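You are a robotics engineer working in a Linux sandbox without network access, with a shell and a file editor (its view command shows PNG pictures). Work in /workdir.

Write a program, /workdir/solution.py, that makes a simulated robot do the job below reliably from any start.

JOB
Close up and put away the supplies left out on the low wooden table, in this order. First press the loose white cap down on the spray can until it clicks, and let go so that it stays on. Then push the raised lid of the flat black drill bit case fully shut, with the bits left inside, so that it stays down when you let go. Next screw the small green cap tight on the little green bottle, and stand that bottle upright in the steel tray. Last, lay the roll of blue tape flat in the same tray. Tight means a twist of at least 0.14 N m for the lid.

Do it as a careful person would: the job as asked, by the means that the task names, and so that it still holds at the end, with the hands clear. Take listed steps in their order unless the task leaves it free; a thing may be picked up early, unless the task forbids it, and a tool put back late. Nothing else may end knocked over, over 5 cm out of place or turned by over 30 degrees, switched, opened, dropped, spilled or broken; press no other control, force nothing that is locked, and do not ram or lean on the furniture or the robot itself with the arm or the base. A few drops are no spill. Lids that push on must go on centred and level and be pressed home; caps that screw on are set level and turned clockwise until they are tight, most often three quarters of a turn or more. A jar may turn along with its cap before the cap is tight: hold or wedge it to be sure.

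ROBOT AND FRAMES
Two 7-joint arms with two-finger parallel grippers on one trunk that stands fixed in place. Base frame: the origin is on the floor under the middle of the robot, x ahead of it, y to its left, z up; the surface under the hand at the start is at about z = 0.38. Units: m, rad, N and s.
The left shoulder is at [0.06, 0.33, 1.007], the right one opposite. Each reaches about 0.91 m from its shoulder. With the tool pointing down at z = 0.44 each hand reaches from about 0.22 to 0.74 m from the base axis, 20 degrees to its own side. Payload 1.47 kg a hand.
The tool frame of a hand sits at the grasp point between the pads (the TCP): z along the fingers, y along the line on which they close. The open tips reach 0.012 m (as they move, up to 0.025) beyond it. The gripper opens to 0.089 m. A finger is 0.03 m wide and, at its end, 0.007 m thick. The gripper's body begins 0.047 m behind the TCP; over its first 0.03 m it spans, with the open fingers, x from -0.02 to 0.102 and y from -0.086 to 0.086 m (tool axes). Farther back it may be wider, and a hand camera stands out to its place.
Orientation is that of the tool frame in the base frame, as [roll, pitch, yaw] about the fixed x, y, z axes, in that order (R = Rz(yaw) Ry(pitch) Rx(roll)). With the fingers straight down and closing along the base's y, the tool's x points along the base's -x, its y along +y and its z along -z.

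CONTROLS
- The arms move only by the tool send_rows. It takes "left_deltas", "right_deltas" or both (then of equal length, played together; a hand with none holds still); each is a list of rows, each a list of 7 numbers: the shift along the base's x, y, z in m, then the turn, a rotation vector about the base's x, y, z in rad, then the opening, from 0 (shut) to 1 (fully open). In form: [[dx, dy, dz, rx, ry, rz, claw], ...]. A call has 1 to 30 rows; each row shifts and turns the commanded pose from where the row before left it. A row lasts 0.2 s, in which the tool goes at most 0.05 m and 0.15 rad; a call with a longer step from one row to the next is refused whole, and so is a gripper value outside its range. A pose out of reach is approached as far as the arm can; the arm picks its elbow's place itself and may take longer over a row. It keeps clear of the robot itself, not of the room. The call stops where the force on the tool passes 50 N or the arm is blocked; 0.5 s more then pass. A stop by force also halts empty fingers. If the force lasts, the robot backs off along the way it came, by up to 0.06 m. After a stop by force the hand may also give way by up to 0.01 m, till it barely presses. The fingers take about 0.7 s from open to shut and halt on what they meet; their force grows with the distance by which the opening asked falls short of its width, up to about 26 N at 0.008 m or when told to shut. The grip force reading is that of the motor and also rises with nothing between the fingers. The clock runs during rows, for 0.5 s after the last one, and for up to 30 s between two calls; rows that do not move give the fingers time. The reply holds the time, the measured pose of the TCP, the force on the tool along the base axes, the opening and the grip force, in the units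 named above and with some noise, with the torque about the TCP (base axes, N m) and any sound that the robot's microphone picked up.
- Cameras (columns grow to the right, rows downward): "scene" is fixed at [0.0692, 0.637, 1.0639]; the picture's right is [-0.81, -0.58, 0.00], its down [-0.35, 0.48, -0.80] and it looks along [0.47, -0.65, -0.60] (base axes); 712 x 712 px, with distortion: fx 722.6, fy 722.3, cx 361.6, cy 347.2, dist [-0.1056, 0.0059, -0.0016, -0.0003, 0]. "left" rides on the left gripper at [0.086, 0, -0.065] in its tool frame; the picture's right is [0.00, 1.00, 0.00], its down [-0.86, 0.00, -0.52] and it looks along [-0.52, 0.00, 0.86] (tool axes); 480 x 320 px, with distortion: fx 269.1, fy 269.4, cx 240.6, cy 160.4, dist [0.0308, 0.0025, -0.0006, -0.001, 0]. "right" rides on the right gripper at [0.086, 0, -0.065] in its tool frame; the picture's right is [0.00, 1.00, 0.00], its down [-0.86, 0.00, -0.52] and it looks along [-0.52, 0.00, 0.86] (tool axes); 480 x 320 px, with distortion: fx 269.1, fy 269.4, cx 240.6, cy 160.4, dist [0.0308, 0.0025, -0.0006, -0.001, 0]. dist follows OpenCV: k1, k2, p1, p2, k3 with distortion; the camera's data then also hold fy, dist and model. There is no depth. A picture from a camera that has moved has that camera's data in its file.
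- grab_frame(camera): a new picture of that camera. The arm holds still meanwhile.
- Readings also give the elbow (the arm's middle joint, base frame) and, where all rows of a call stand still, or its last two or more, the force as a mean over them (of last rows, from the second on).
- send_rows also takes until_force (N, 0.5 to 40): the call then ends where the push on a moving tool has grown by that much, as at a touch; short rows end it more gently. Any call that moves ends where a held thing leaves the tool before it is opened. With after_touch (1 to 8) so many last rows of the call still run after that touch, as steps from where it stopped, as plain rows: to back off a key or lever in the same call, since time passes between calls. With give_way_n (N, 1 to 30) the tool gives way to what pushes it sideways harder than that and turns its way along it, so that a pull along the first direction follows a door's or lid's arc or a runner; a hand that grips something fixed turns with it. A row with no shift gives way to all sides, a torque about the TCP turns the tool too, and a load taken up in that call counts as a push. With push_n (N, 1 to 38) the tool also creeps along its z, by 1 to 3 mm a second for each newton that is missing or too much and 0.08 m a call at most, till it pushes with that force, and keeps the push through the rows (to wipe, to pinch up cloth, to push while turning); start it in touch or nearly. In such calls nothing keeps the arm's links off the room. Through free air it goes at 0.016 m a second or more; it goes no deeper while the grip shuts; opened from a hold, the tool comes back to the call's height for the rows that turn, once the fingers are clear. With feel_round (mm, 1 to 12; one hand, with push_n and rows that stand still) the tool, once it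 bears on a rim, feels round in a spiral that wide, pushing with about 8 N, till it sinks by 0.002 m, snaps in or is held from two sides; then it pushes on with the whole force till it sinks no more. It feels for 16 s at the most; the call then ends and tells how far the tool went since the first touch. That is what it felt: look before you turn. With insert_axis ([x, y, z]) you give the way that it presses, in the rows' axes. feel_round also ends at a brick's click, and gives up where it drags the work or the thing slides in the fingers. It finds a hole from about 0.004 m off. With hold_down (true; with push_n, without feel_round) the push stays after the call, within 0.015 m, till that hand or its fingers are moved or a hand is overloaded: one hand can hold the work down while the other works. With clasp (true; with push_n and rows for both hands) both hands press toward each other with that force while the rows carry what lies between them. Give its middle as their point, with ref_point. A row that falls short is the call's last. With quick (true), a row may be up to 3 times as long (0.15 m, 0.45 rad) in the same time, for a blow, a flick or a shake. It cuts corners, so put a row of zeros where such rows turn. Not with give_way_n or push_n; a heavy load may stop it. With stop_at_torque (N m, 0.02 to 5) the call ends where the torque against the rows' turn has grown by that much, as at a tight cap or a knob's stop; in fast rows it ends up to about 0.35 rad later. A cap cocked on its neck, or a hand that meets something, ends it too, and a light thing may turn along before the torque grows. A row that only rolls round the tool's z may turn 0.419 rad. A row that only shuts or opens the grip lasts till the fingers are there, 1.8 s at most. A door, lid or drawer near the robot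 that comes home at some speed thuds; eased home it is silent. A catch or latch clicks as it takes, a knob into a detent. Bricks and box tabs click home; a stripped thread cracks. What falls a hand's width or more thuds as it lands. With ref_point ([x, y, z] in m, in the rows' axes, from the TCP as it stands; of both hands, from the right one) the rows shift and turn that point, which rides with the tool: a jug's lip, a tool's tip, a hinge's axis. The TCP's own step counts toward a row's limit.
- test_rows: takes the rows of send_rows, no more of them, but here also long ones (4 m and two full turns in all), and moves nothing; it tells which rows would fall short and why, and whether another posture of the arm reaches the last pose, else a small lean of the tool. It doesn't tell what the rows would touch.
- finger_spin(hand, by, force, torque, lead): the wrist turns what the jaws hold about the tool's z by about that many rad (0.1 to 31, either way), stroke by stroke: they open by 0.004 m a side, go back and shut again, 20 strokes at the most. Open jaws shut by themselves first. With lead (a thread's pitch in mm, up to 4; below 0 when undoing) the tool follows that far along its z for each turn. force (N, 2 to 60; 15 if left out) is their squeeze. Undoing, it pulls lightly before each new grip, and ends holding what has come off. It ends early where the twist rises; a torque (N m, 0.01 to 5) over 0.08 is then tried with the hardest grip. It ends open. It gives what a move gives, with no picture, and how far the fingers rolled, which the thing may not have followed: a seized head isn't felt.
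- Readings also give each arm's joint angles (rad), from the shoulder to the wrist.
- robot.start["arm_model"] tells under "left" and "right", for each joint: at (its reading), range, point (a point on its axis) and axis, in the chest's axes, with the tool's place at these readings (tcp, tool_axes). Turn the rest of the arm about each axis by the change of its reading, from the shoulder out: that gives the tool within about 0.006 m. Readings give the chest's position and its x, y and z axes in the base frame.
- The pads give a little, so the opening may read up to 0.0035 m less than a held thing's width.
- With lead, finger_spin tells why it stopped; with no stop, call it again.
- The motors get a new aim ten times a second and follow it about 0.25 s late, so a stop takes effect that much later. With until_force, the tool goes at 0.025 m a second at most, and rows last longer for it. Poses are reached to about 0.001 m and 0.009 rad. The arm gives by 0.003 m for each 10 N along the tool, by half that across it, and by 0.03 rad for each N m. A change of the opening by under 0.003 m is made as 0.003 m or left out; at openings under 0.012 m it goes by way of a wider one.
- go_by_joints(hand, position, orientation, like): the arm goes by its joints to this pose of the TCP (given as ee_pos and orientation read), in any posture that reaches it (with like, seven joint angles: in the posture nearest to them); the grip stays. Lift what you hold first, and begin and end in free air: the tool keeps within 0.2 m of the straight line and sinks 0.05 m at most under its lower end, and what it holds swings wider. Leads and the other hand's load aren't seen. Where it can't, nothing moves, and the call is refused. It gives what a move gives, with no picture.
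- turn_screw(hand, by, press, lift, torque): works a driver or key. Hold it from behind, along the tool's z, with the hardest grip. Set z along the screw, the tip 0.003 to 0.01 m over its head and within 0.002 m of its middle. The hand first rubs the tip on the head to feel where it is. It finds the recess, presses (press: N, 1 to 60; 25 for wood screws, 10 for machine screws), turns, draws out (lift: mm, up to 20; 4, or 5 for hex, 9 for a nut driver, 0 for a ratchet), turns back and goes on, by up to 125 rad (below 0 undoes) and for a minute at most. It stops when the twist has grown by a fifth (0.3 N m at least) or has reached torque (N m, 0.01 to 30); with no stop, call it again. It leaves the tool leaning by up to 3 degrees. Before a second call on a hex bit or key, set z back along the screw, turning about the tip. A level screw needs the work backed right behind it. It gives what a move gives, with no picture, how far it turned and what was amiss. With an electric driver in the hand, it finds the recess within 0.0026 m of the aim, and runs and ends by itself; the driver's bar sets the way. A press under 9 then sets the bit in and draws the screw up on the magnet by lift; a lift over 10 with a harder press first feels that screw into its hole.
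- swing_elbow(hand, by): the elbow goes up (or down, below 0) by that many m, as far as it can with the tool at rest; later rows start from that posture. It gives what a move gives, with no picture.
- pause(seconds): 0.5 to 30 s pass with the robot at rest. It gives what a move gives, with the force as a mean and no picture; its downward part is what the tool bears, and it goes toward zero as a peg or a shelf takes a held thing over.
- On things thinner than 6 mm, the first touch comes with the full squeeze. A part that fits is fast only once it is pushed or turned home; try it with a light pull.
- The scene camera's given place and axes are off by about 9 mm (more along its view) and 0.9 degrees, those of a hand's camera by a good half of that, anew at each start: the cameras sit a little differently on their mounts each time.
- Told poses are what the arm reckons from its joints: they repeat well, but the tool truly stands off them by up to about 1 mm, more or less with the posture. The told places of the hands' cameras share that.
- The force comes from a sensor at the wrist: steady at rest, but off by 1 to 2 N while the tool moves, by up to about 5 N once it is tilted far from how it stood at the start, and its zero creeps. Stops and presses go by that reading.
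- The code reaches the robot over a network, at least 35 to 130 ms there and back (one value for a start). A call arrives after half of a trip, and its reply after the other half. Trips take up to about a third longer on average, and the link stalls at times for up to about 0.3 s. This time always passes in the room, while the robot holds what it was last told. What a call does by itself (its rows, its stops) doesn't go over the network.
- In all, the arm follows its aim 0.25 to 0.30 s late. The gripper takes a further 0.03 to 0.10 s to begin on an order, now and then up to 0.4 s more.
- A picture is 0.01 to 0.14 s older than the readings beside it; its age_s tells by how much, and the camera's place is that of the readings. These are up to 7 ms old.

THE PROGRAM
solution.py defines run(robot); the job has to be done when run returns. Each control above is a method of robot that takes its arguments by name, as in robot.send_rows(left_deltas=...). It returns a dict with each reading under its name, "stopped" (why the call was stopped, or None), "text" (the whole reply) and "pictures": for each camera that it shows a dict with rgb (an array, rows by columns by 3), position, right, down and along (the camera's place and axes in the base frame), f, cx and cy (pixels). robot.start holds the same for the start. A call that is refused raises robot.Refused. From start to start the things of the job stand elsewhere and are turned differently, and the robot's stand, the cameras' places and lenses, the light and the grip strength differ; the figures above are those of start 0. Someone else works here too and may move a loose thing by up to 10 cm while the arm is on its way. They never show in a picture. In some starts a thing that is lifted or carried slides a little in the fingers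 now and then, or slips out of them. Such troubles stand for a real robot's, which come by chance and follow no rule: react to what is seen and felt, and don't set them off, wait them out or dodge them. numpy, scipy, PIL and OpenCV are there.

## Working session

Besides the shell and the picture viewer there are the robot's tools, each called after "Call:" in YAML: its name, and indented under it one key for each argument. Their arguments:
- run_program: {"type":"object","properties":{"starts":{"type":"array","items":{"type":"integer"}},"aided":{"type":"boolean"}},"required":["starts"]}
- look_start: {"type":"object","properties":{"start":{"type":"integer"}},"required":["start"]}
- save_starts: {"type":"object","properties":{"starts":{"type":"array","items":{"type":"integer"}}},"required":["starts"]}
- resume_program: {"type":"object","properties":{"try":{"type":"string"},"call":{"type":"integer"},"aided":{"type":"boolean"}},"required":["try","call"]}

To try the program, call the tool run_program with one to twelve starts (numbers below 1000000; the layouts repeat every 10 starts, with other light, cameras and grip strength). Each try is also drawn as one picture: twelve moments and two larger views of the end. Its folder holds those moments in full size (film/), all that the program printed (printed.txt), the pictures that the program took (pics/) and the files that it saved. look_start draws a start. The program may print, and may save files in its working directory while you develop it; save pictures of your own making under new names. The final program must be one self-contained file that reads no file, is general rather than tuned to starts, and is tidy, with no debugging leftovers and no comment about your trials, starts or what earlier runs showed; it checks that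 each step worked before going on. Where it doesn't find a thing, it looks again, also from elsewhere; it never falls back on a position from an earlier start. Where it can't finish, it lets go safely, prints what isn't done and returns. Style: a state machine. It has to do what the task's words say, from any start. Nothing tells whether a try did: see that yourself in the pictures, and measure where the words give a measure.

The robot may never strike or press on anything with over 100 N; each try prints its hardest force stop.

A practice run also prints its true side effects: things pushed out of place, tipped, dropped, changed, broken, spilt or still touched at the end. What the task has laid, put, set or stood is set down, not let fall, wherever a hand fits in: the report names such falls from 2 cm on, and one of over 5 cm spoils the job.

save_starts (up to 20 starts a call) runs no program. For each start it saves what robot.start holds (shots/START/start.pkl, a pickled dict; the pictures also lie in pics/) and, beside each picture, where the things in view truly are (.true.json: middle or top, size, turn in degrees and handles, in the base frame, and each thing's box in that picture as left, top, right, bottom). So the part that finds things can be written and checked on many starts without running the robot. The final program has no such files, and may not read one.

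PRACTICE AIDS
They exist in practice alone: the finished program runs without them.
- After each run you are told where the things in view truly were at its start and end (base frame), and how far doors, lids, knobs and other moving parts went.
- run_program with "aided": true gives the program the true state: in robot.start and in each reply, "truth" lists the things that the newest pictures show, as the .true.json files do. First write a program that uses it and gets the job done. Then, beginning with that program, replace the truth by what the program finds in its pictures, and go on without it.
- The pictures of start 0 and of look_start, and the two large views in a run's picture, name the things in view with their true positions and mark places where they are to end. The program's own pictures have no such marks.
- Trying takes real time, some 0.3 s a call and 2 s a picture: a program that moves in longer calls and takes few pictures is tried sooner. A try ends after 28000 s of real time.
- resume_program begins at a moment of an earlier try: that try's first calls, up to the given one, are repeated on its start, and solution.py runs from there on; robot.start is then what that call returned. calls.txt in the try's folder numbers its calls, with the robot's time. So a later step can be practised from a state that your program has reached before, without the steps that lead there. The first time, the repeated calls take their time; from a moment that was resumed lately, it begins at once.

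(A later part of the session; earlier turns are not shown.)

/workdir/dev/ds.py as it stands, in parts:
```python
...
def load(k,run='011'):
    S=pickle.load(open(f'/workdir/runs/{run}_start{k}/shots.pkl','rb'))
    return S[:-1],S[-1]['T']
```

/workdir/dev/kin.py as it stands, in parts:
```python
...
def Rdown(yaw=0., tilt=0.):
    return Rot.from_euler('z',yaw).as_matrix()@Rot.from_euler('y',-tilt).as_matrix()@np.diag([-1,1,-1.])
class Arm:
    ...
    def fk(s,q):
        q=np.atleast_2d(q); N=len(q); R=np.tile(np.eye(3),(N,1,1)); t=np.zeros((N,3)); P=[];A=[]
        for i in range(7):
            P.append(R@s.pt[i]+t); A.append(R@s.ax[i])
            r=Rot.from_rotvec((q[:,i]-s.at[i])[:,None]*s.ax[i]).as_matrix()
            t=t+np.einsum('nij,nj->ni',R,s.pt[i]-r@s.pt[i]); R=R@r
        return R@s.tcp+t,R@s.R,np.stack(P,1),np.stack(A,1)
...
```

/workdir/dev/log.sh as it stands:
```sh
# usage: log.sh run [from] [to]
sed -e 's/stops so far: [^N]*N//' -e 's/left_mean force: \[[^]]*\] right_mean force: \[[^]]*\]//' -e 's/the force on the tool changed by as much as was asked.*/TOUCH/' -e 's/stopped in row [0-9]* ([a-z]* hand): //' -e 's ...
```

```bash
cd /workdir; for r in 014_start5 015_start1 015_start6; do echo == $r; sh dev/log.sh $r | grep -B9 "fetch green cap" | grep -v test | sed -e 's/F \[[^]]*\] Tz [-0-9.]* //' | cut -c1-130; done; cat dev/kin.py; python3 - <<'E'
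import pickle,numpy as np
np.set_printoptions(precision=4,suppress=True,linewidth=200)
s=pickle.load(open('/workdir/shots/0/start.pkl','rb'))
m=s['arm_model']
print(m.keys() if isinstance(m,dict) else type(m))
print(m['right'])
E
```

```text
== 014_start5
== 015_start1
101 hold [ 0.439 -0.065  0.38   0.75   0.96 ] cost 1.27
103 hold [ 0.439 -0.065  0.38   1.05   0.96 ] cost 2.34
105 hold [ 0.439 -0.065  0.38   0.45   0.87 ] cost 2.59
106 r 147.2 [0.4035,-0.0814,0.6468] yaw 0.45 tilt 0.42 o 0.0888 q [-0.9,1.6,1.1,2.5,-2.4,1.2,-1.8]
107 r 148.7 [0.4043,-0.0822,0.5371] yaw 0.44 tilt 0.73 o 0.0888 q [-0.6,1.6,0.7,2.3,-3.1,1.0,-1.2]
108 r 153.6 [0.4313,-0.0698,0.4565] yaw 0.45 tilt 0.87 o 0.0888 q [0.3,1.4,0.3,2.0,-3.1,1.1,-0.3]
109 r 155.4 [0.4308,-0.069,0.4567] yaw 0.45 tilt 0.87 o 0.0425 q [0.3,1.4,0.3,2.0,-3.1,1.1,-0.3]
110 fetch green cap
== 015_start6
182 r 231.3 [0.4984,0.1091,0.5863] yaw -0.15 tilt 0.15 o 0.0889 q [0.1,1.7,1.2,1.4,-1.8,1.2,-1.5]
183 hold bottle
184 r 232.6 [0.4982,0.1092,0.6395] yaw -0.15 tilt 0.15 o 0.0889 q [0.0,1.6,1.2,1.5,-1.7,1.3,-1.5]
185 r 236.4 [0.3915,-0.2996,0.7798] yaw -0.21 tilt 0.00 o 0.0889 q [-1.6,1.3,1.6,2.6,-1.4,1.3,-1.9]
186 hold [0.5   0.108 0.38  0.    0.96 ] cost 3.32
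187 r 239.4 [0.4622,0.1081,0.6447] yaw -0.01 tilt 0.51 o 0.0889 q [-0.0,1.5,1.2,1.8,-2.1,1.3,-1.2]
188 r 240.9 [0.4609,0.1082,0.5343] yaw 0.01 tilt 0.81 o 0.0889 q [0.2,1.7,0.9,1.6,-2.5,1.4,-0.9]
189 r 246.5 [0.4907,0.1079,0.4537] yaw 0.00 tilt 0.96 o 0.0889 q [0.5,1.8,0.7,1.2,-2.5,1.2,-0.7]
190 r 248.2 [0.4905,0.1083,0.4539] yaw 0.00 tilt 0.96 o 0.0436 q [0.5,1.8,0.7,1.2,-2.5,1.2,-0.7]
191 fetch green cap
import numpy as np, pickle
from scipy.spatial.transform import Rotation as Rot
M=pickle.load(open('/workdir/shots/0/start.pkl','rb'))['arm_model']
def Rdown(yaw=0., tilt=0.):
    return Rot.from_euler('z',yaw).as_matrix()@Rot.from_euler('y',-tilt).as_matrix()@np.diag([-1,1,-1.])
class Arm:
    def __init__(s,m):
        s.at=np.array(m['at']); s.lim=np.array(m['range']); s.pt=np.array(m['point'])+[0,0,1.007]; s.ax=np.array(m['axis']); s.ax/=np.linalg.norm(s.ax,axis=1)[:,None]
        s.tcp=np.array(m['tcp'])+[0,0,1.007]; s.R=np.array(m['tool_axes']).T
    def fk(s,q):
        q=np.atleast_2d(q); N=len(q); R=np.tile(np.eye(3),(N,1,1)); t=np.zeros((N,3)); P=[];A=[]
        for i in range(7):
            P.append(R@s.pt[i]+t); A.append(R@s.ax[i])
            r=Rot.from_rotvec((q[:,i]-s.at[i])[:,None]*s.ax[i]).as_matrix()
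            t=t+np.einsum('nij,nj->ni',R,s.pt[i]-r@s.pt[i]); R=R@r
        return R@s.tcp+t,R@s.R,np.stack(P,1),np.stack(A,1)
    def ik(s,p,R,q0,it=60,pull=None):
        q=np.array(q0,float).copy()
        for k in range(it):
            x,Q,P,A=s.fk(q)
            e=np.concatenate([p-x,0.3*Rot.from_matrix(R@Q.transpose(0,2,1)).as_rotvec()],1)
            J=np.concatenate([np.cross(A,x[:,None]-P),0.3*A],2).transpose(0,2,1)
            Ji=J.transpose(0,2,1)@np.linalg.inv(J@J.transpose(0,2,1)+1e-4*np.eye(6))
            d=np.einsum('nij,nj->ni',Ji,e)
            if pull is not None and k<it-10:
                g=pull(q); d+=g-np.einsum('nij,nj->ni',Ji@J,g)
            d*=np.minimum(1,0.3/np.abs(d).max(1))[:,None]
            q=np.clip(q+d,s.lim[:,0],s.lim[:,1])
        return q,np.linalg.norm(e,axis=1)
arms={h:Arm(M[h]) for h in M}
dict_keys(['left', 'right'])
{'at': [1.14755, -0.16074, -0.76341, 2.82324, -0.26023, 0.44768, -2.51519], 'range': [[-3.05433, 3.05433], [-2.02458, 2.05949], [-3.05433, 3.05433], [-0.05236, 3.15905], [-3.05433, 3.05433], [-1.65806, 3.10669], [-3.05433, 3.05433]], 'point': [[0.06, -0.33, 0.0], [0.06, -0.33, 0.0], [0.0407, -0.3727, 0.2892], [0.0892, -0.3535, 0.2953], [0.276, -0.2434, 0.019], [0.276, -0.2434, 0.019], [0.3376, -0.1989, -0.0779]], 'axis': [[0.0, 0.0, 1.0], [-0.9118, 0.4107, 0.0], [-0.0657, -0.1459, 0.9871], [-0.3784, 0.919, 0.1106], [0.3514, 0.2532, -0.9013], [-0.586, 0.8103, -0.0008], [0.0008, -0.0004, -1.0]], 'slides': [False, False, False, False, False, False, False], 'tcp': [0.3377, -0.1989, -0.2277], 'tool_axes': [[-1.0, 0.0003, -0.0008], [0.0002, 1.0, -0.0004], [0.0008, -0.0004, -1.0]]}sed: can't read /workdir/runs/014_start5/log.txt: No such file or directory
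```

```bash
cd /workdir; ls runs/015_start1; head -c 900 runs/015_start1/calls.txt; echo; grep -B8 "fetch green cap" runs/014_start5/printed.txt | sed -e 's/F \[[^]]*\] Tz [-0-9.]* //' | cut -c1-130; sh dev/log.sh 015_start1 | grep " r " | sed -e 's/F \[[^]]*\] Tz [-0-9.]* //' -e 's/o [0-9.]* //' | cut -c1-100 | sed -n '1,3p;28,48p'
```

```text
calls.txt
film
film.png
log.txt
pics
printed.txt
shots.pkl
solution.py
1 1.5 s send_rows
2 1.7 s grab_frame
3 4.9 s send_rows
4 5.0 s grab_frame
5 8.3 s send_rows
6 9.5 s send_rows
7 9.6 s grab_frame
8 12.9 s send_rows
9 13.0 s grab_frame
10 16.4 s send_rows
11 16.7 s test_rows
12 18.1 s send_rows
13 18.3 s test_rows
14 23.7 s send_rows
15 25.2 s send_rows
16 25.3 s grab_frame
17 29.0 s send_rows
18 29.1 s grab_frame
19 30.7 s send_rows
20 31.8 s send_rows
21 31.9 s grab_frame
22 33.9 s test_rows
23 36.1 s send_rows
24 40.0 s send_rows
25 40.1 s grab_frame
26 41.2 s send_rows
27 42.1 s send_rows
28 44.8 s send_rows
29 45.6 s send_rows
30 46.5 s send_rows
31 47.3 s send_rows
32 48.4 s send_rows
33 49.4 s send_rows
34 50.6 s send_rows
35 50.8 s grab_frame
36 51.1 s test_rows
37 52.0 s send_rows
38 53.9 s send_rows
39 54.0 s test_rows
40 57.6 s send_rows
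41 59.0 s send_rows
42 59.1 s grab_frame
43 61.4 s send_rows
44 64.5 s send_rows
45 69.3 s send_rows
46 70.
    hold [ 0.401 -0.078  0.38   0.9    0.96 ] cost 1.73
    r 106.2 [0.3762, -0.109, 0.6457] yaw 0.90 tilt 0.51 o 0.0889 q [1.2, 1.1, -0.7, 2.6, -0.7, -1.1, -2.6]
    r 106.9 [0.3762, -0.1088, 0.6447] yaw 0.90 tilt 0.51 o 0.0889 q [1.2, 1.1, -0.7, 2.6, -0.7, -1.1, -2.6]
    r 108.3 [0.3761, -0.109, 0.5344] yaw 0.90 tilt 0.81 o 0.0889 q [1.0, 1.6, -0.4, 2.2, -0.2, -1.5, -2.7]
    r 112.9 [0.3947, -0.0849, 0.455] yaw 0.90 tilt 0.96 o 0.0889 q [0.9, 2.0, -0.3, 1.7, -0.1, -1.5, -2.8]
    r 113.7 [0.395, -0.0859, 0.454] yaw 0.90 tilt 0.96 o 0.0889 q [0.9, 2.0, -0.3, 1.7, -0.1, -1.5, -2.8]
    r 114.4 [0.3952, -0.0861, 0.4548] yaw 0.91 tilt 0.96 o 0.0889 q [0.9, 2.0, -0.4, 1.7, -0.1, -1.5, -2.8]
    r 116.1 [0.3952, -0.0861, 0.4548] yaw 0.91 tilt 0.96 o 0.0425 q [0.9, 2.0, -0.4, 1.7, -0.1, -1.5, -2.8] left_mean force: [-0.0
fetch green cap
5 r 9.5 [0.4195,-0.2058,0.7594] yaw -0.00 tilt 0.20 q [-0.5,0.3,0.8,2.4,-0.3,0.7,-2.6]
6 r 12.9 [0.401,-0.1455,0.7002] yaw -1.40 tilt 0.25 q [-0.2,0.4,0.6,2.6,0.1,0.2,-1.5]
7 r 16.4 [0.4005,-0.205,0.7805] yaw 0.00 tilt 0.00 q [-0.5,0.1,0.8,2.6,-0.1,0.5,-2.7]
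61 r 94.5 [0.6739,-0.0277,0.5734] yaw -0.30 tilt 0.45 q [0.3,1.3,0.3,1.2,-1.2,0.6,-1.5]
62 r 97.2 [0.434,-0.0609,0.5739] yaw -0.30 tilt 0.45 q [0.6,0.9,0.1,2.0,-1.8,0.5,-0.5]
63 r 98.2 [0.4337,-0.0608,0.5441] yaw -0.30 tilt 0.45 q [0.6,1.0,0.1,2.0,-1.8,0.5,-0.4]
66 r 99.2 [0.4334,-0.0609,0.5433] yaw -0.31 tilt 0.45 q [0.6,1.0,0.1,2.0,-1.8,0.5,-0.4]
67 r 101.4 [0.4337,-0.0612,0.5155] yaw -0.30 tilt 0.45 q [0.6,1.1,0.1,1.9,-1.9,0.5,-0.4] TOUCH
68 r 102.5 [0.4337,-0.0612,0.5154] yaw -0.31 tilt 0.45 q [0.6,1.1,0.1,1.9,-1.9,0.5,-0.4]
69 r 103.6 [0.433,-0.0615,0.5853] yaw -0.30 tilt 0.45 q [0.5,0.9,0.1,2.1,-1.8,0.5,-0.5]
70 r 104.8 [0.4334,-0.0613,0.5851] yaw -0.30 tilt 0.45 q [0.5,0.9,0.1,2.1,-1.8,0.5,-0.5]
72 r 106.3 [0.4336,-0.0613,0.6398] yaw -0.30 tilt 0.45 q [0.5,0.7,0.1,2.2,-1.6,0.4,-0.7]
73 r 109.3 [0.3917,-0.3403,0.7799] yaw -0.33 tilt 0.00 q [-0.5,-0.1,0.5,2.7,0.0,0.4,-2.9]
75 r 113.5 [0.4104,-0.0929,0.6438] yaw 0.75 tilt 0.51 q [-0.2,0.8,0.6,2.3,-2.8,0.3,-0.9]
76 r 116.2 [0.4104,-0.0926,0.5506] yaw 0.75 tilt 0.76 q [-1.3,2.0,0.7,2.2,-3.1,0.7,-2.3] right hand 
80 r 118.0 [0.4104,-0.0927,0.5506] yaw 0.75 tilt 0.76 q [-1.3,2.0,0.7,2.2,-3.1,0.7,-2.3]
81 r 119.2 [0.4094,-0.0919,0.6449] yaw 0.75 tilt 0.51 q [-1.1,1.7,1.0,2.5,-2.5,1.0,-2.2]
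83 r 123.1 [0.3902,-0.34,0.7808] yaw -0.33 tilt 0.00 q [-1.7,1.5,1.6,2.6,-1.5,1.5,-1.9]
84 r 123.9 [0.3898,-0.3396,0.781] yaw -0.33 tilt 0.00 q [-1.7,1.5,1.6,2.6,-1.5,1.5,-1.9]
89 r 134.1 [0.4197,-0.2039,0.7607] yaw -0.00 tilt 0.20 q [-1.1,1.5,1.6,2.3,-1.4,1.6,-1.9]
90 r 137.4 [0.3997,-0.1447,0.7009] yaw -1.40 tilt 0.25 q [-1.2,1.6,1.3,2.4,-1.7,1.2,-0.5]
91 r 140.8 [0.4003,-0.2042,0.7817] yaw -0.00 tilt 0.01 q [-1.2,1.5,1.6,2.5,-1.5,1.5,-1.8]
94 r 144.0 [0.3898,-0.3398,0.782] yaw -0.33 tilt 0.00 q [-1.7,1.5,1.6,2.6,-1.5,1.5,-1.9]
106 r 147.2 [0.4035,-0.0814,0.6468] yaw 0.45 tilt 0.42 q [-0.9,1.6,1.1,2.5,-2.4,1.2,-1.8]
```

```bash
cd /workdir/dev; cat > emu.py <<'E'
import re,sys,numpy as np,pickle
from scipy.spatial.transform import Rotation as Rot
from kin import Arm,Rdown
np.set_printoptions(precision=1,suppress=True,linewidth=200)
def parse(run,h):
    out=[]; surv=0; st=''
    for l in open(f'/workdir/runs/{run}/log.txt'):
        if not l.startswith(' '): st=l.strip(); surv=0
        m=re.match(r'\s+([lr]) ([\d.]+) (\[.*?\]) yaw (\S+) tilt (\S+) .* q (\[.*?\])(.*)',l)
        if m and m[1]==h[0]:
            t=float(m[5]); 
            if st=='survey': t=-t
            out.append((np.array(eval(m[3])),float(m[4]),t,np.array(eval(m[6])),'reach' in m[7] or 'blocked' in m[7]))
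    return out
def emulate(A,q,a,b,W,gain=0,rest=None,lam=1e-4):
    n=int(max(np.linalg.norm(b[:3]-a[:3])/0.01,abs(b[3]-a[3])/0.04,abs(b[4]-a[4])/.04))+1
    for p in list(np.linspace(a,b,n+1)[1:])+[b]:
        x,Q,P,Ax=A.fk(q); x,Q,P,Ax=x[0],Q[0],P[0],Ax[0]
        e=np.concatenate([p[:3]-x,0.3*Rot.from_matrix(Rdown(p[3],p[4])@Q.T).as_rotvec()])
        J=np.concatenate([np.cross(Ax,x-P),0.3*Ax],1).T
        Ji=(W[:,None]*J.T)@np.linalg.inv(J@(W[:,None]*J.T)+lam*np.eye(6))
        d=Ji@e
        if gain: g=gain*(rest-q); d+=g-Ji@J@g
        q=np.clip(q+d,A.lim[:,0],A.lim[:,1])
    return q
if __name__=='__main__':
  for k in (1,4):
    M=pickle.load(open(f'/workdir/shots/{k}/start.pkl','rb'))['arm_model']
    for h in ('left','right'):
        A=Arm(M[h]); q=A.at.copy(); a=np.array([*A.tcp,0,0]); print(k,h)
        for p,y,t,qq,bad in parse(f'015_start{k}',h)[:70]:
            if bad: break
            b=np.array([*p,a[3]+(y-a[3]+np.pi)%(2*np.pi)-np.pi,t])
            q=emulate(A,q,a,b,np.ones(7))
            if np.abs(b-a).max()>0.1: print('  ',qq,q,'%.2f'%np.abs(qq-q).max())
            a=b
E
python3 emu.py
```

```text
1 left
   [-0.7  0.4  0.9  2.4 -0.4  0.7 -2.6] [-0.7  0.4  0.9  2.4 -0.4  0.7 -2.6] 0.04
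   [-0.3  0.5  0.6  2.6 -0.1  0.2 -1.4] [-0.3  0.5  0.6  2.6 -0.1  0.2 -1.4] 0.05
   [-0.8  0.1  1.1  2.7 -0.1  0.5 -2.7] [-0.8  0.1  1.1  2.6 -0.1  0.5 -2.7] 0.06
   [-0.9 -0.1  0.9  2.7  0.1  0.5 -3. ] [-1.  -0.1  0.9  2.7  0.2  0.4 -3. ] 0.07
   [ 0.1  1.1  0.5  1.5 -0.7  0.8 -2.2] [ 0.1  1.1  0.6  1.5 -0.8  0.8 -2.2] 0.06
   [ 0.2  1.4  0.5  1.3 -0.8  0.7 -2.2] [ 0.2  1.4  0.5  1.3 -0.8  0.7 -2.2] 0.03
   [ 0.1  1.   0.5  1.8 -0.8  0.6 -2. ] [ 0.1  1.   0.5  1.8 -0.8  0.6 -2. ] 0.03
   [-1.  -0.1  0.9  2.7  0.2  0.4 -3. ] [-1.  -0.1  1.   2.8  0.2  0.4 -3. ] 0.05
   [-0.6  0.4  0.9  2.4 -0.4  0.7 -2.6] [-0.7  0.4  0.9  2.4 -0.4  0.7 -2.6] 0.06
   [-0.3  0.5  0.6  2.6 -0.1  0.1 -1.4] [-0.3  0.5  0.6  2.6 -0.1  0.1 -1.4] 0.04
   [-0.7  0.1  1.   2.6 -0.1  0.5 -2.7] [-0.7  0.1  1.   2.6 -0.1  0.5 -2.7] 0.05
   [-0.9 -0.1  0.8  2.7  0.1  0.5 -2.9] [-0.9 -0.1  0.9  2.8  0.1  0.4 -2.9] 0.06
   [ 0.   0.7  0.1  2.1 -0.1  0.4  0.2] [ 0.   0.7  0.1  2.1 -0.2  0.4  0.3] 0.07
   [ 0.2  0.8 -0.   2.   0.   0.4  0.6] [ 0.1  0.8  0.   2.  -0.   0.4  0.6] 0.06
   [ 0.2  1.3 -0.   1.7  0.   0.2  0.6] [ 0.1  1.3  0.   1.7 -0.   0.2  0.6] 0.05
   [ 1.   1.  -0.1  1.7  0.3  0.4  1.4] [ 0.9  1.  -0.1  1.8  0.3  0.4  1.5] 0.08
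   [ 0.8  1.2 -0.   1.6  0.   0.3  0.8] [ 0.8  1.2  0.   1.6 -0.   0.3  0.9] 0.07
   [ 0.9  1.2 -0.1  1.6  0.4  0.3  1.4] [ 0.9  1.2 -0.1  1.6  0.3  0.3  1.5] 0.12
   [ 0.8  1.2 -0.   1.6  0.1  0.3  0.8] [ 0.8  1.2  0.   1.6 -0.   0.3  0.9] 0.13
   [ 1.   1.2 -0.1  1.6  0.4  0.3  1.4] [ 0.9  1.2 -0.1  1.6  0.3  0.3  1.5] 0.12
   [ 0.8  1.2 -0.   1.6  0.1  0.3  0.8] [ 0.8  1.2  0.   1.6 -0.   0.3  0.9] 0.13
   [ 0.9  1.2 -0.1  1.6  0.4  0.3  1.4] [ 0.9  1.2 -0.1  1.6  0.3  0.3  1.5] 0.12
   [ 0.8  1.2 -0.   1.6  0.1  0.3  0.8] [ 0.8  1.2  0.   1.6 -0.   0.3  0.9] 0.13
   [ 1.   1.2 -0.1  1.6  0.4  0.4  1.4] [ 0.9  1.2 -0.1  1.6  0.3  0.3  1.5] 0.12
   [ 0.8  1.2 -0.   1.6  0.1  0.3  0.8] [ 0.8  1.2  0.   1.6 -0.   0.3  0.9] 0.13
   [ 1.   1.2 -0.1  1.6  0.4  0.4  1.4] [ 0.9  1.2 -0.1  1.6  0.3  0.3  1.5] 0.12
   [ 0.9  1.2 -0.1  1.6  0.2  0.3  1.1] [ 0.8  1.2 -0.   1.6  0.1  0.3  1.1] 0.09
   [-0.4  0.   0.5  2.7 -0.   0.4 -2.4] [-0.6  0.   0.6  2.7 -0.   0.4 -2.3] 0.18
   [-0.5 -0.1  0.4  2.7  0.   0.5 -2.9] [-0.6 -0.1  0.5  2.7  0.1  0.5 -2.9] 0.15
   [ 0.2  0.7  0.2  2.3 -0.6  0.2 -2.2] [ 0.1  0.7  0.3  2.3 -0.7  0.2 -2.1] 0.15
1 right
   [-0.5  0.3  0.8  2.4 -0.3  0.7 -2.6] [-0.5  0.3  0.8  2.4 -0.3  0.7 -2.6] 0.04
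   [-0.2  0.4  0.6  2.6  0.1  0.2 -1.5] [-0.2  0.4  0.6  2.6  0.1  0.1 -1.5] 0.05
   [-0.5  0.1  0.8  2.6 -0.1  0.5 -2.7] [-0.5  0.1  0.8  2.6 -0.1  0.5 -2.7] 0.05
   [ 0.2  0.5  0.3  2.6 -0.4  0.4  0.4] [ 0.2  0.5  0.3  2.6 -0.4  0.4  0.4] 0.05
   [ 0.4  1.1  0.   2.3 -0.5  0.1  0.5] [ 0.4  1.1  0.   2.3 -0.5  0.1  0.5] 0.04
   [ 0.2  0.6  0.2  2.6 -0.4  0.3  0.5] [ 0.2  0.6  0.2  2.6 -0.4  0.3  0.5] 0.05
   [ 0.1  0.8  0.1  2.1 -1.2  0.4 -0.9] [ 0.1  0.8  0.2  2.1 -1.2  0.4 -0.9] 0.05
   [-0.9 -0.1  0.9  2.7  0.1  0.4 -2.9] [-0.9 -0.1  0.9  2.8  0.2  0.4 -2.9] 0.06
   [ 0.3  1.2  0.3  1.4 -1.2  0.6 -1.5] [ 0.3  1.2  0.3  1.4 -1.2  0.6 -1.5] 0.05
   [ 0.6  0.9  0.1  2.  -1.8  0.5 -0.5] [ 0.6  0.9  0.1  2.  -1.8  0.5 -0.5] 0.05
   [-0.5 -0.1  0.5  2.7  0.   0.4 -2.9] [-0.5 -0.1  0.5  2.7  0.1  0.4 -2.9] 0.06
   [-0.2  0.8  0.6  2.3 -2.8  0.3 -0.9] [-0.2  0.8  0.5  2.3 -2.8  0.3 -0.9] 0.05
4 left
   [-0.7  0.3  0.9  2.4 -0.3  0.7 -2.7] [-0.7  0.3  0.9  2.4 -0.3  0.7 -2.7] 0.05
   [-0.4  0.4  0.6  2.6  0.   0.2 -1.6] [-0.4  0.4  0.6  2.6  0.   0.2 -1.6] 0.04
   [-0.7  0.   0.9  2.7 -0.   0.5 -2.9] [-0.7  0.   0.9  2.7 -0.   0.5 -2.9] 0.04
   [-0.8 -0.1  0.7  2.7  0.1  0.5 -2.9] [-0.9 -0.1  0.7  2.7  0.1  0.5 -2.9] 0.05
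   [ 0.1  1.   0.5  1.6 -0.7  0.7 -2.1] [ 0.1  1.   0.5  1.6 -0.7  0.7 -2.1] 0.04
   [ 0.1  1.3  0.4  1.4 -0.7  0.6 -2.1] [ 0.1  1.3  0.4  1.4 -0.7  0.6 -2.1] 0.05
   [ 0.1  0.9  0.4  1.9 -0.7  0.5 -2. ] [ 0.1  0.9  0.4  1.9 -0.7  0.5 -2. ] 0.03
   [-0.9 -0.1  0.8  2.7  0.1  0.4 -2.9] [-0.9 -0.1  0.7  2.7  0.1  0.4 -2.9] 0.05
   [ 0.   1.1  0.4  1.5 -0.8  0.6 -2.1] [ 0.   1.1  0.4  1.5 -0.8  0.6 -2.1] 0.03
   [ 0.5  1.   0.3  1.8 -1.   0.4 -1.5] [ 0.5  1.   0.2  1.8 -1.   0.4 -1.5] 0.07
   [-0.8 -0.1  0.7  2.7  0.1  0.5 -2.9] [-0.8 -0.1  0.6  2.7  0.1  0.5 -2.9] 0.07
   [-0.6  0.3  0.8  2.4 -0.3  0.7 -2.7] [-0.5  0.3  0.7  2.4 -0.2  0.7 -2.8] 0.07
   [-0.3  0.4  0.6  2.6  0.1  0.2 -1.6] [-0.3  0.4  0.6  2.6  0.2  0.2 -1.7] 0.08
   [-0.5  0.   0.8  2.7 -0.   0.5 -2.9] [-0.5 -0.   0.7  2.7  0.   0.5 -2.9] 0.07
   [-0.7 -0.1  0.6  2.7  0.1  0.5 -2.9] [-0.7 -0.1  0.5  2.7  0.1  0.5 -2.9] 0.06
   [-0.5  0.3  0.7  2.4 -0.2  0.7 -2.8] [-0.5  0.3  0.7  2.4 -0.2  0.7 -2.8] 0.04
   [-0.3  0.4  0.6  2.6  0.2  0.2 -1.7] [-0.3  0.4  0.6  2.6  0.2  0.2 -1.7] 0.05
   [-0.4  0.   0.7  2.7  0.   0.5 -2.9] [-0.4 -0.   0.6  2.7  0.   0.5 -2.9] 0.06
   [-0.6 -0.1  0.5  2.7  0.1  0.5 -2.9] [-0.6 -0.1  0.4  2.7  0.   0.4 -2.9] 0.06
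   [-0.4  0.3  0.6  2.4 -0.2  0.7 -2.8] [-0.4  0.3  0.6  2.4 -0.2  0.7 -2.8] 0.04
   [-0.2  0.4  0.5  2.6  0.3  0.2 -1.8] [-0.2  0.4  0.5  2.6  0.3  0.2 -1.8] 0.03
   [-0.3  0.   0.6  2.7  0.   0.5 -2.9] [-0.3 -0.   0.5  2.7  0.   0.5 -2.9] 0.05
   [-0.5 -0.   0.4  2.7  0.1  0.5 -2.9] [-0.5 -0.1  0.4  2.7  0.   0.4 -2.9] 0.06
4 right
   [-0.2  0.3  0.6  2.4 -0.2  0.7 -2.7] [-0.2  0.3  0.6  2.4 -0.2  0.7 -2.7] 0.05
   [ 0.   0.4  0.5  2.5  0.3  0.2 -1.6] [ 0.   0.4  0.5  2.5  0.3  0.2 -1.6] 0.05
   [-0.2  0.1  0.6  2.6 -0.1  0.5 -2.6] [-0.1  0.1  0.5  2.6 -0.1  0.5 -2.6] 0.08
   [ 0.6  0.5  0.1  2.5 -0.4  0.4  0.1] [ 0.6  0.5  0.1  2.5 -0.4  0.4  0.1] 0.05
   [ 0.7  1.1 -0.   2.2 -0.5  0.2  0.2] [ 0.7  1.1 -0.   2.2 -0.5  0.2  0.2] 0.05
   [ 0.6  0.6  0.1  2.5 -0.4  0.4  0.1] [ 0.6  0.6  0.1  2.5 -0.4  0.4  0.1] 0.04
   [ 0.3  0.9  0.1  1.8 -0.9  0.5 -1.1] [ 0.3  0.9  0.1  1.8 -0.9  0.5 -1.1] 0.04
   [-0.7 -0.1  0.8  2.7  0.1  0.4 -2.9] [-0.6 -0.1  0.8  2.7  0.1  0.4 -2.9] 0.07
   [-0.1  0.8  0.6  2.2 -2.6  0.3 -1.1] [-0.1  0.8  0.6  2.2 -2.6  0.3 -1.1] 0.05
```

```bash
cd /workdir/dev; cat > t2.py <<'E'
from emu import *
np.set_printoptions(precision=2,suppress=True,linewidth=200)
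M=pickle.load(open(f'/workdir/shots/4/start.pkl','rb'))['arm_model']; A=Arm(M['right'])
n=np.array([np.cos(-.579),np.sin(-.579),0])
for q in ([-0.6,1.4,0.7,2.2,-3.1,0.6,-1.3],[-0.4,0.9,0.7,2.2,-2.3,0.2,-1.8],[-1.2,1.4,1.5,2.4,-1.3,1.4,-1.9],[-1.1,2.0,0.8,2.1,-3.1,0.7,-2.1],[-1.5,1.4,1.6,2.6,-1.4,1.4,-1.9],[-0.1,0.8,0.6,2.2,-2.6,0.3,-1.1],[-0.7,-0.1,0.8,2.7,0.1,0.4,-2.9]):
    x,R,P,_=A.fk(np.array(q)); print(q,'elbow',P[0,3],'wrist',P[0,4],'wall d',0.614-P[0,3]@n,0.614-P[0,4]@n)
# self motion for holds
rng=np.random.default_rng(0)
for spot,yaw,tilt in (((.44,-.065),.75,.96),((.44,-.065),.3,.96),((.44,-.065),1.1,.96)):
    R=Rdown(yaw,tilt); p=np.array([*spot,.448])-0.012*R[:,2]
    q0=rng.uniform(A.lim[:,0],A.lim[:,1],(1500,7)); q,e=A.ik(p,R,q0)
    q=q[(e<1e-3)&(q[:,1]>0)]; P=A.fk(q)[2]; m=np.minimum(q-A.lim[:,0],A.lim[:,1]-q).min(1)
    print(spot,yaw,tilt); last=-9
    for i in np.argsort(q[:,4]):
        if m[i]>.1 and q[i,4]-last>.2 and P[i,3,2]>.85: print('  ',q[i],'elbow',P[i,3],'wrist',P[i,4],'m %.2f'%m[i],'wall %.2f'%(0.614-P[i,3]@n)); last=q[i,4]
E
python3 t2.py
```

```text
[-0.6, 1.4, 0.7, 2.2, -3.1, 0.6, -1.3] elbow [ 0.32 -0.47  1.02] wrist [ 0.36 -0.24  0.75] wall d 0.08703260766778886 0.17753041718402135
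[-0.4, 0.9, 0.7, 2.2, -2.3, 0.2, -1.8] elbow [ 0.31 -0.4   1.16] wrist [ 0.43 -0.22  0.88] wall d 0.13884114751424048 0.13196888296090342
[-1.2, 1.4, 1.5, 2.4, -1.3, 1.4, -1.9] elbow [ 0.21 -0.58  1.05] wrist [ 0.41 -0.3   1.  ] wall d 0.11739750513889691 0.10753787717759644
[-1.1, 2.0, 0.8, 2.1, -3.1, 0.7, -2.1] elbow [ 0.21 -0.54  0.85] wrist [ 0.33 -0.26  0.68] wall d 0.14661143213291367 0.19480396504440928
[-1.5, 1.4, 1.6, 2.6, -1.4, 1.4, -1.9] elbow [ 0.13 -0.61  1.06] wrist [ 0.36 -0.35  1.02] wall d 0.16687554847062241 0.12534127628146474
[-0.1, 0.8, 0.6, 2.2, -2.6, 0.3, -1.1] elbow [ 0.3  -0.32  1.18] wrist [ 0.41 -0.15  0.89] wall d 0.18357267056378518 0.19131661126734983
[-0.7, -0.1, 0.8, 2.7, 0.1, 0.4, -2.9] elbow [ 0.09 -0.31  1.3 ] wrist [ 0.33 -0.3   1.04] wall d 0.3715459038441883 0.17644471951613927
(0.44, -0.065) 0.75 0.96
   [ 1.36  1.59 -0.46  1.98 -2.95  1.18  0.66] elbow [ 0.14 -0.05  0.95] wrist [ 0.28 -0.15  0.65] m 0.10 wall 0.47
   [ 1.8   1.87 -0.62  1.95 -2.75  1.04  1.09] elbow [ 0.03 -0.06  0.88] wrist [ 0.25 -0.15  0.63] m 0.19 wall 0.56
   [-0.16  1.95  0.42  1.78 -0.52 -1.13  2.32] elbow [ 0.31 -0.35  0.85] wrist [ 0.23 -0.19  0.55] m 0.11 wall 0.16
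   [ 0.32  1.84  0.12  1.71 -0.32 -1.3   2.86] elbow [ 0.31 -0.24  0.88] wrist [ 0.24 -0.22  0.54] m 0.20 wall 0.22
   [ 0.74  1.86 -0.2   1.69 -0.07 -1.37 -2.95] elbow [ 0.26 -0.16  0.87] wrist [ 0.26 -0.25  0.54] m 0.11 wall 0.31
   [-0.73  1.9   0.66  1.84  2.56  0.63 -1.22] elbow [ 0.28 -0.48  0.87] wrist [ 0.34 -0.25  0.62] m 0.16 wall 0.12
   [ 0.09  1.44  0.26  1.95  2.76  1.06 -0.4 ] elbow [ 0.35 -0.29  0.99] wrist [ 0.33 -0.2   0.65] m 0.29 wall 0.16
(0.44, -0.065) 0.3 0.96
   [ 0.27  1.47  0.32  1.98 -2.95  1.29 -0.32] elbow [ 0.34 -0.24  0.99] wrist [ 0.28 -0.14  0.66] m 0.10 wall 0.20
   [ 0.67  1.39  0.08  1.95 -2.75  1.18 -0.  ] elbow [ 0.29 -0.14  1.01] wrist [ 0.28 -0.11  0.66] m 0.30 wall 0.29
   [ 1.18  1.44 -0.25  1.9  -2.55  0.95  0.39] elbow [ 0.19 -0.06  0.99] wrist [ 0.27 -0.09  0.65] m 0.51 wall 0.42
   [ 0.33  1.95  0.43  1.62  0.12 -1.42  2.72] elbow [ 0.29 -0.23  0.85] wrist [ 0.19 -0.11  0.54] m 0.11 wall 0.24
   [ 0.92  1.82 -0.02  1.68  0.51 -1.25 -2.91] elbow [ 0.23 -0.12  0.88] wrist [ 0.2  -0.16  0.54] m 0.15 wall 0.36
   [ 1.5   1.92 -0.4   1.78  0.72 -0.95 -2.29] elbow [ 0.1  -0.07  0.86] wrist [ 0.23 -0.19  0.56] m 0.14 wall 0.49
   [-0.6   1.96  0.65  1.96  2.81  1.22 -1.11] elbow [ 0.29 -0.45  0.86] wrist [ 0.28 -0.19  0.62] m 0.10 wall 0.13
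(0.44, -0.065) 1.1 0.96
   [-0.4   1.9   0.39  1.74 -0.99 -0.73  2.34] elbow [ 0.31 -0.41  0.87] wrist [ 0.28 -0.26  0.55] m 0.16 wall 0.13
   [ 0.21  1.81 -0.02  1.61 -0.78 -1.16  2.92] elbow [ 0.33 -0.27  0.89] wrist [ 0.31 -0.28  0.54] m 0.13 wall 0.19
   [ 0.63  1.9  -0.36  1.53 -0.48 -1.38 -2.94] elbow [ 0.28 -0.19  0.86] wrist [ 0.34 -0.3   0.54] m 0.11 wall 0.27
   [-0.55  1.74  0.66  1.74  2.16  0.36 -0.79] elbow [ 0.32 -0.45  0.92] wrist [ 0.41 -0.25  0.64] m 0.32 wall 0.10
   [ 0.16  1.41  0.14  1.86  2.36  0.94 -0.22] elbow [ 0.35 -0.28  1.  ] wrist [ 0.38 -0.22  0.66] m 0.65 wall 0.17
   [ 0.6   1.41 -0.18  1.91  2.57  1.2   0.07] elbow [ 0.31 -0.17  1.  ] wrist [ 0.36 -0.21  0.66] m 0.49 wall 0.26
   [ 0.95  1.51 -0.4   1.94  2.77  1.36  0.33] elbow [ 0.25 -0.1   0.98] wrist [ 0.34 -0.21  0.66] m 0.29 wall 0.35
```

View /workdir/runs/015_start4/film.png

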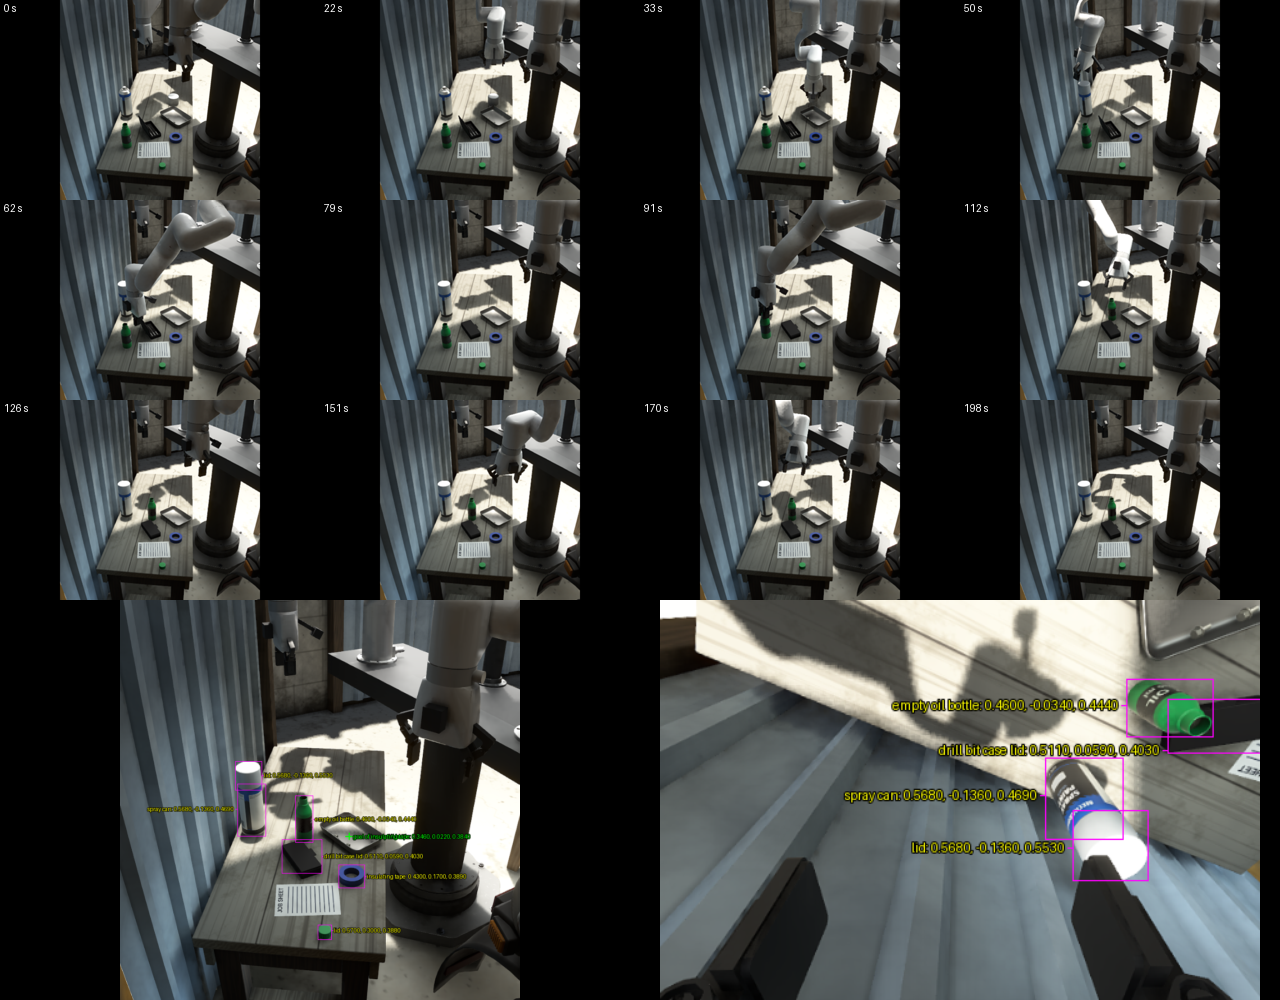

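```bash
cd /workdir/dev; cat > t2.py <<'E'
from emu import *
np.set_printoptions(precision=3,suppress=True,linewidth=200)
M=pickle.load(open(f'/workdir/shots/4/start.pkl','rb'))['arm_model']; A=Arm(M['right'])
n=np.array([np.cos(-.579),np.sin(-.579),0])
for p,y,t,q in (([0.4227,-0.063,0.5584],.77,.71,[-0.6,1.4,0.7,2.2,-3.05,0.6,-1.3]),([0.4379,-0.0825,0.6542],.97,.47,[-0.4,0.9,0.7,2.2,-2.3,0.2,-1.8]),([0.4075,-0.2171,0.7683],-.06,-.12,[-1.2,1.4,1.5,2.4,-1.3,1.4,-1.9]),([0.4305,-0.0624,0.5455],.75,.78,[-1.1,2.0,0.8,2.1,-3.05,0.7,-2.1]),([0.3902,-0.2797,0.7798],-.15,0,[-1.5,1.4,1.6,2.6,-1.4,1.4,-1.9]),([0.5722,-0.1411,0.5588],-.9,.3,[.3,1.1,.1,1.7,-1,.4,-1.1])):
    q=A.ik(np.array(p),Rdown(y,t),np.array([q]))[0]
    x,R,P,X=A.fk(q); P,X=P[0],X[0]; a5=X[4]; corner=P[4]-a5*((P[4]-P[3])@a5)
    print(q[0],'elbow %.3f corner %.3f wrist %.3f'%tuple(0.614-np.array([P[3],corner,P[4]])@n),'n.a4 %.2f n.a6 %.2f'%(X[3]@n,X[5]@n), np.linalg.norm(corner-P[4]))
E
python3 t2.py
```

```text
[-0.537  1.401  0.734  2.173 -3.054  0.644 -1.332] elbow 0.090 corner 0.022 wrist 0.186 n.a4 -0.14 n.a6 0.07 0.34244981346492104
[-0.411  0.933  0.69   2.2   -2.344  0.204 -1.808] elbow 0.133 corner 0.067 wrist 0.131 n.a4 -0.50 n.a6 -0.25 0.34244981346492154
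[-1.194  1.352  1.54   2.41  -1.33   1.426 -1.9  ] elbow 0.119 corner 0.044 wrist 0.114 n.a4 -0.16 n.a6 -0.98 0.34244981346492104
[-1.108  2.007  0.8    2.141 -3.054  0.692 -2.145] elbow 0.148 corner 0.093 wrist 0.206 n.a4 0.61 n.a6 -0.67 0.3424498134649216
[-1.511  1.369  1.613  2.607 -1.431  1.419 -1.902] elbow 0.170 corner 0.094 wrist 0.127 n.a4 -0.15 n.a6 -1.00 0.34244981346492126
[ 0.314  1.076  0.076  1.71  -0.963  0.432 -0.995] elbow 0.209 corner 0.164 wrist 0.110 n.a4 -0.80 n.a6 -0.93 0.3424498134649215
```

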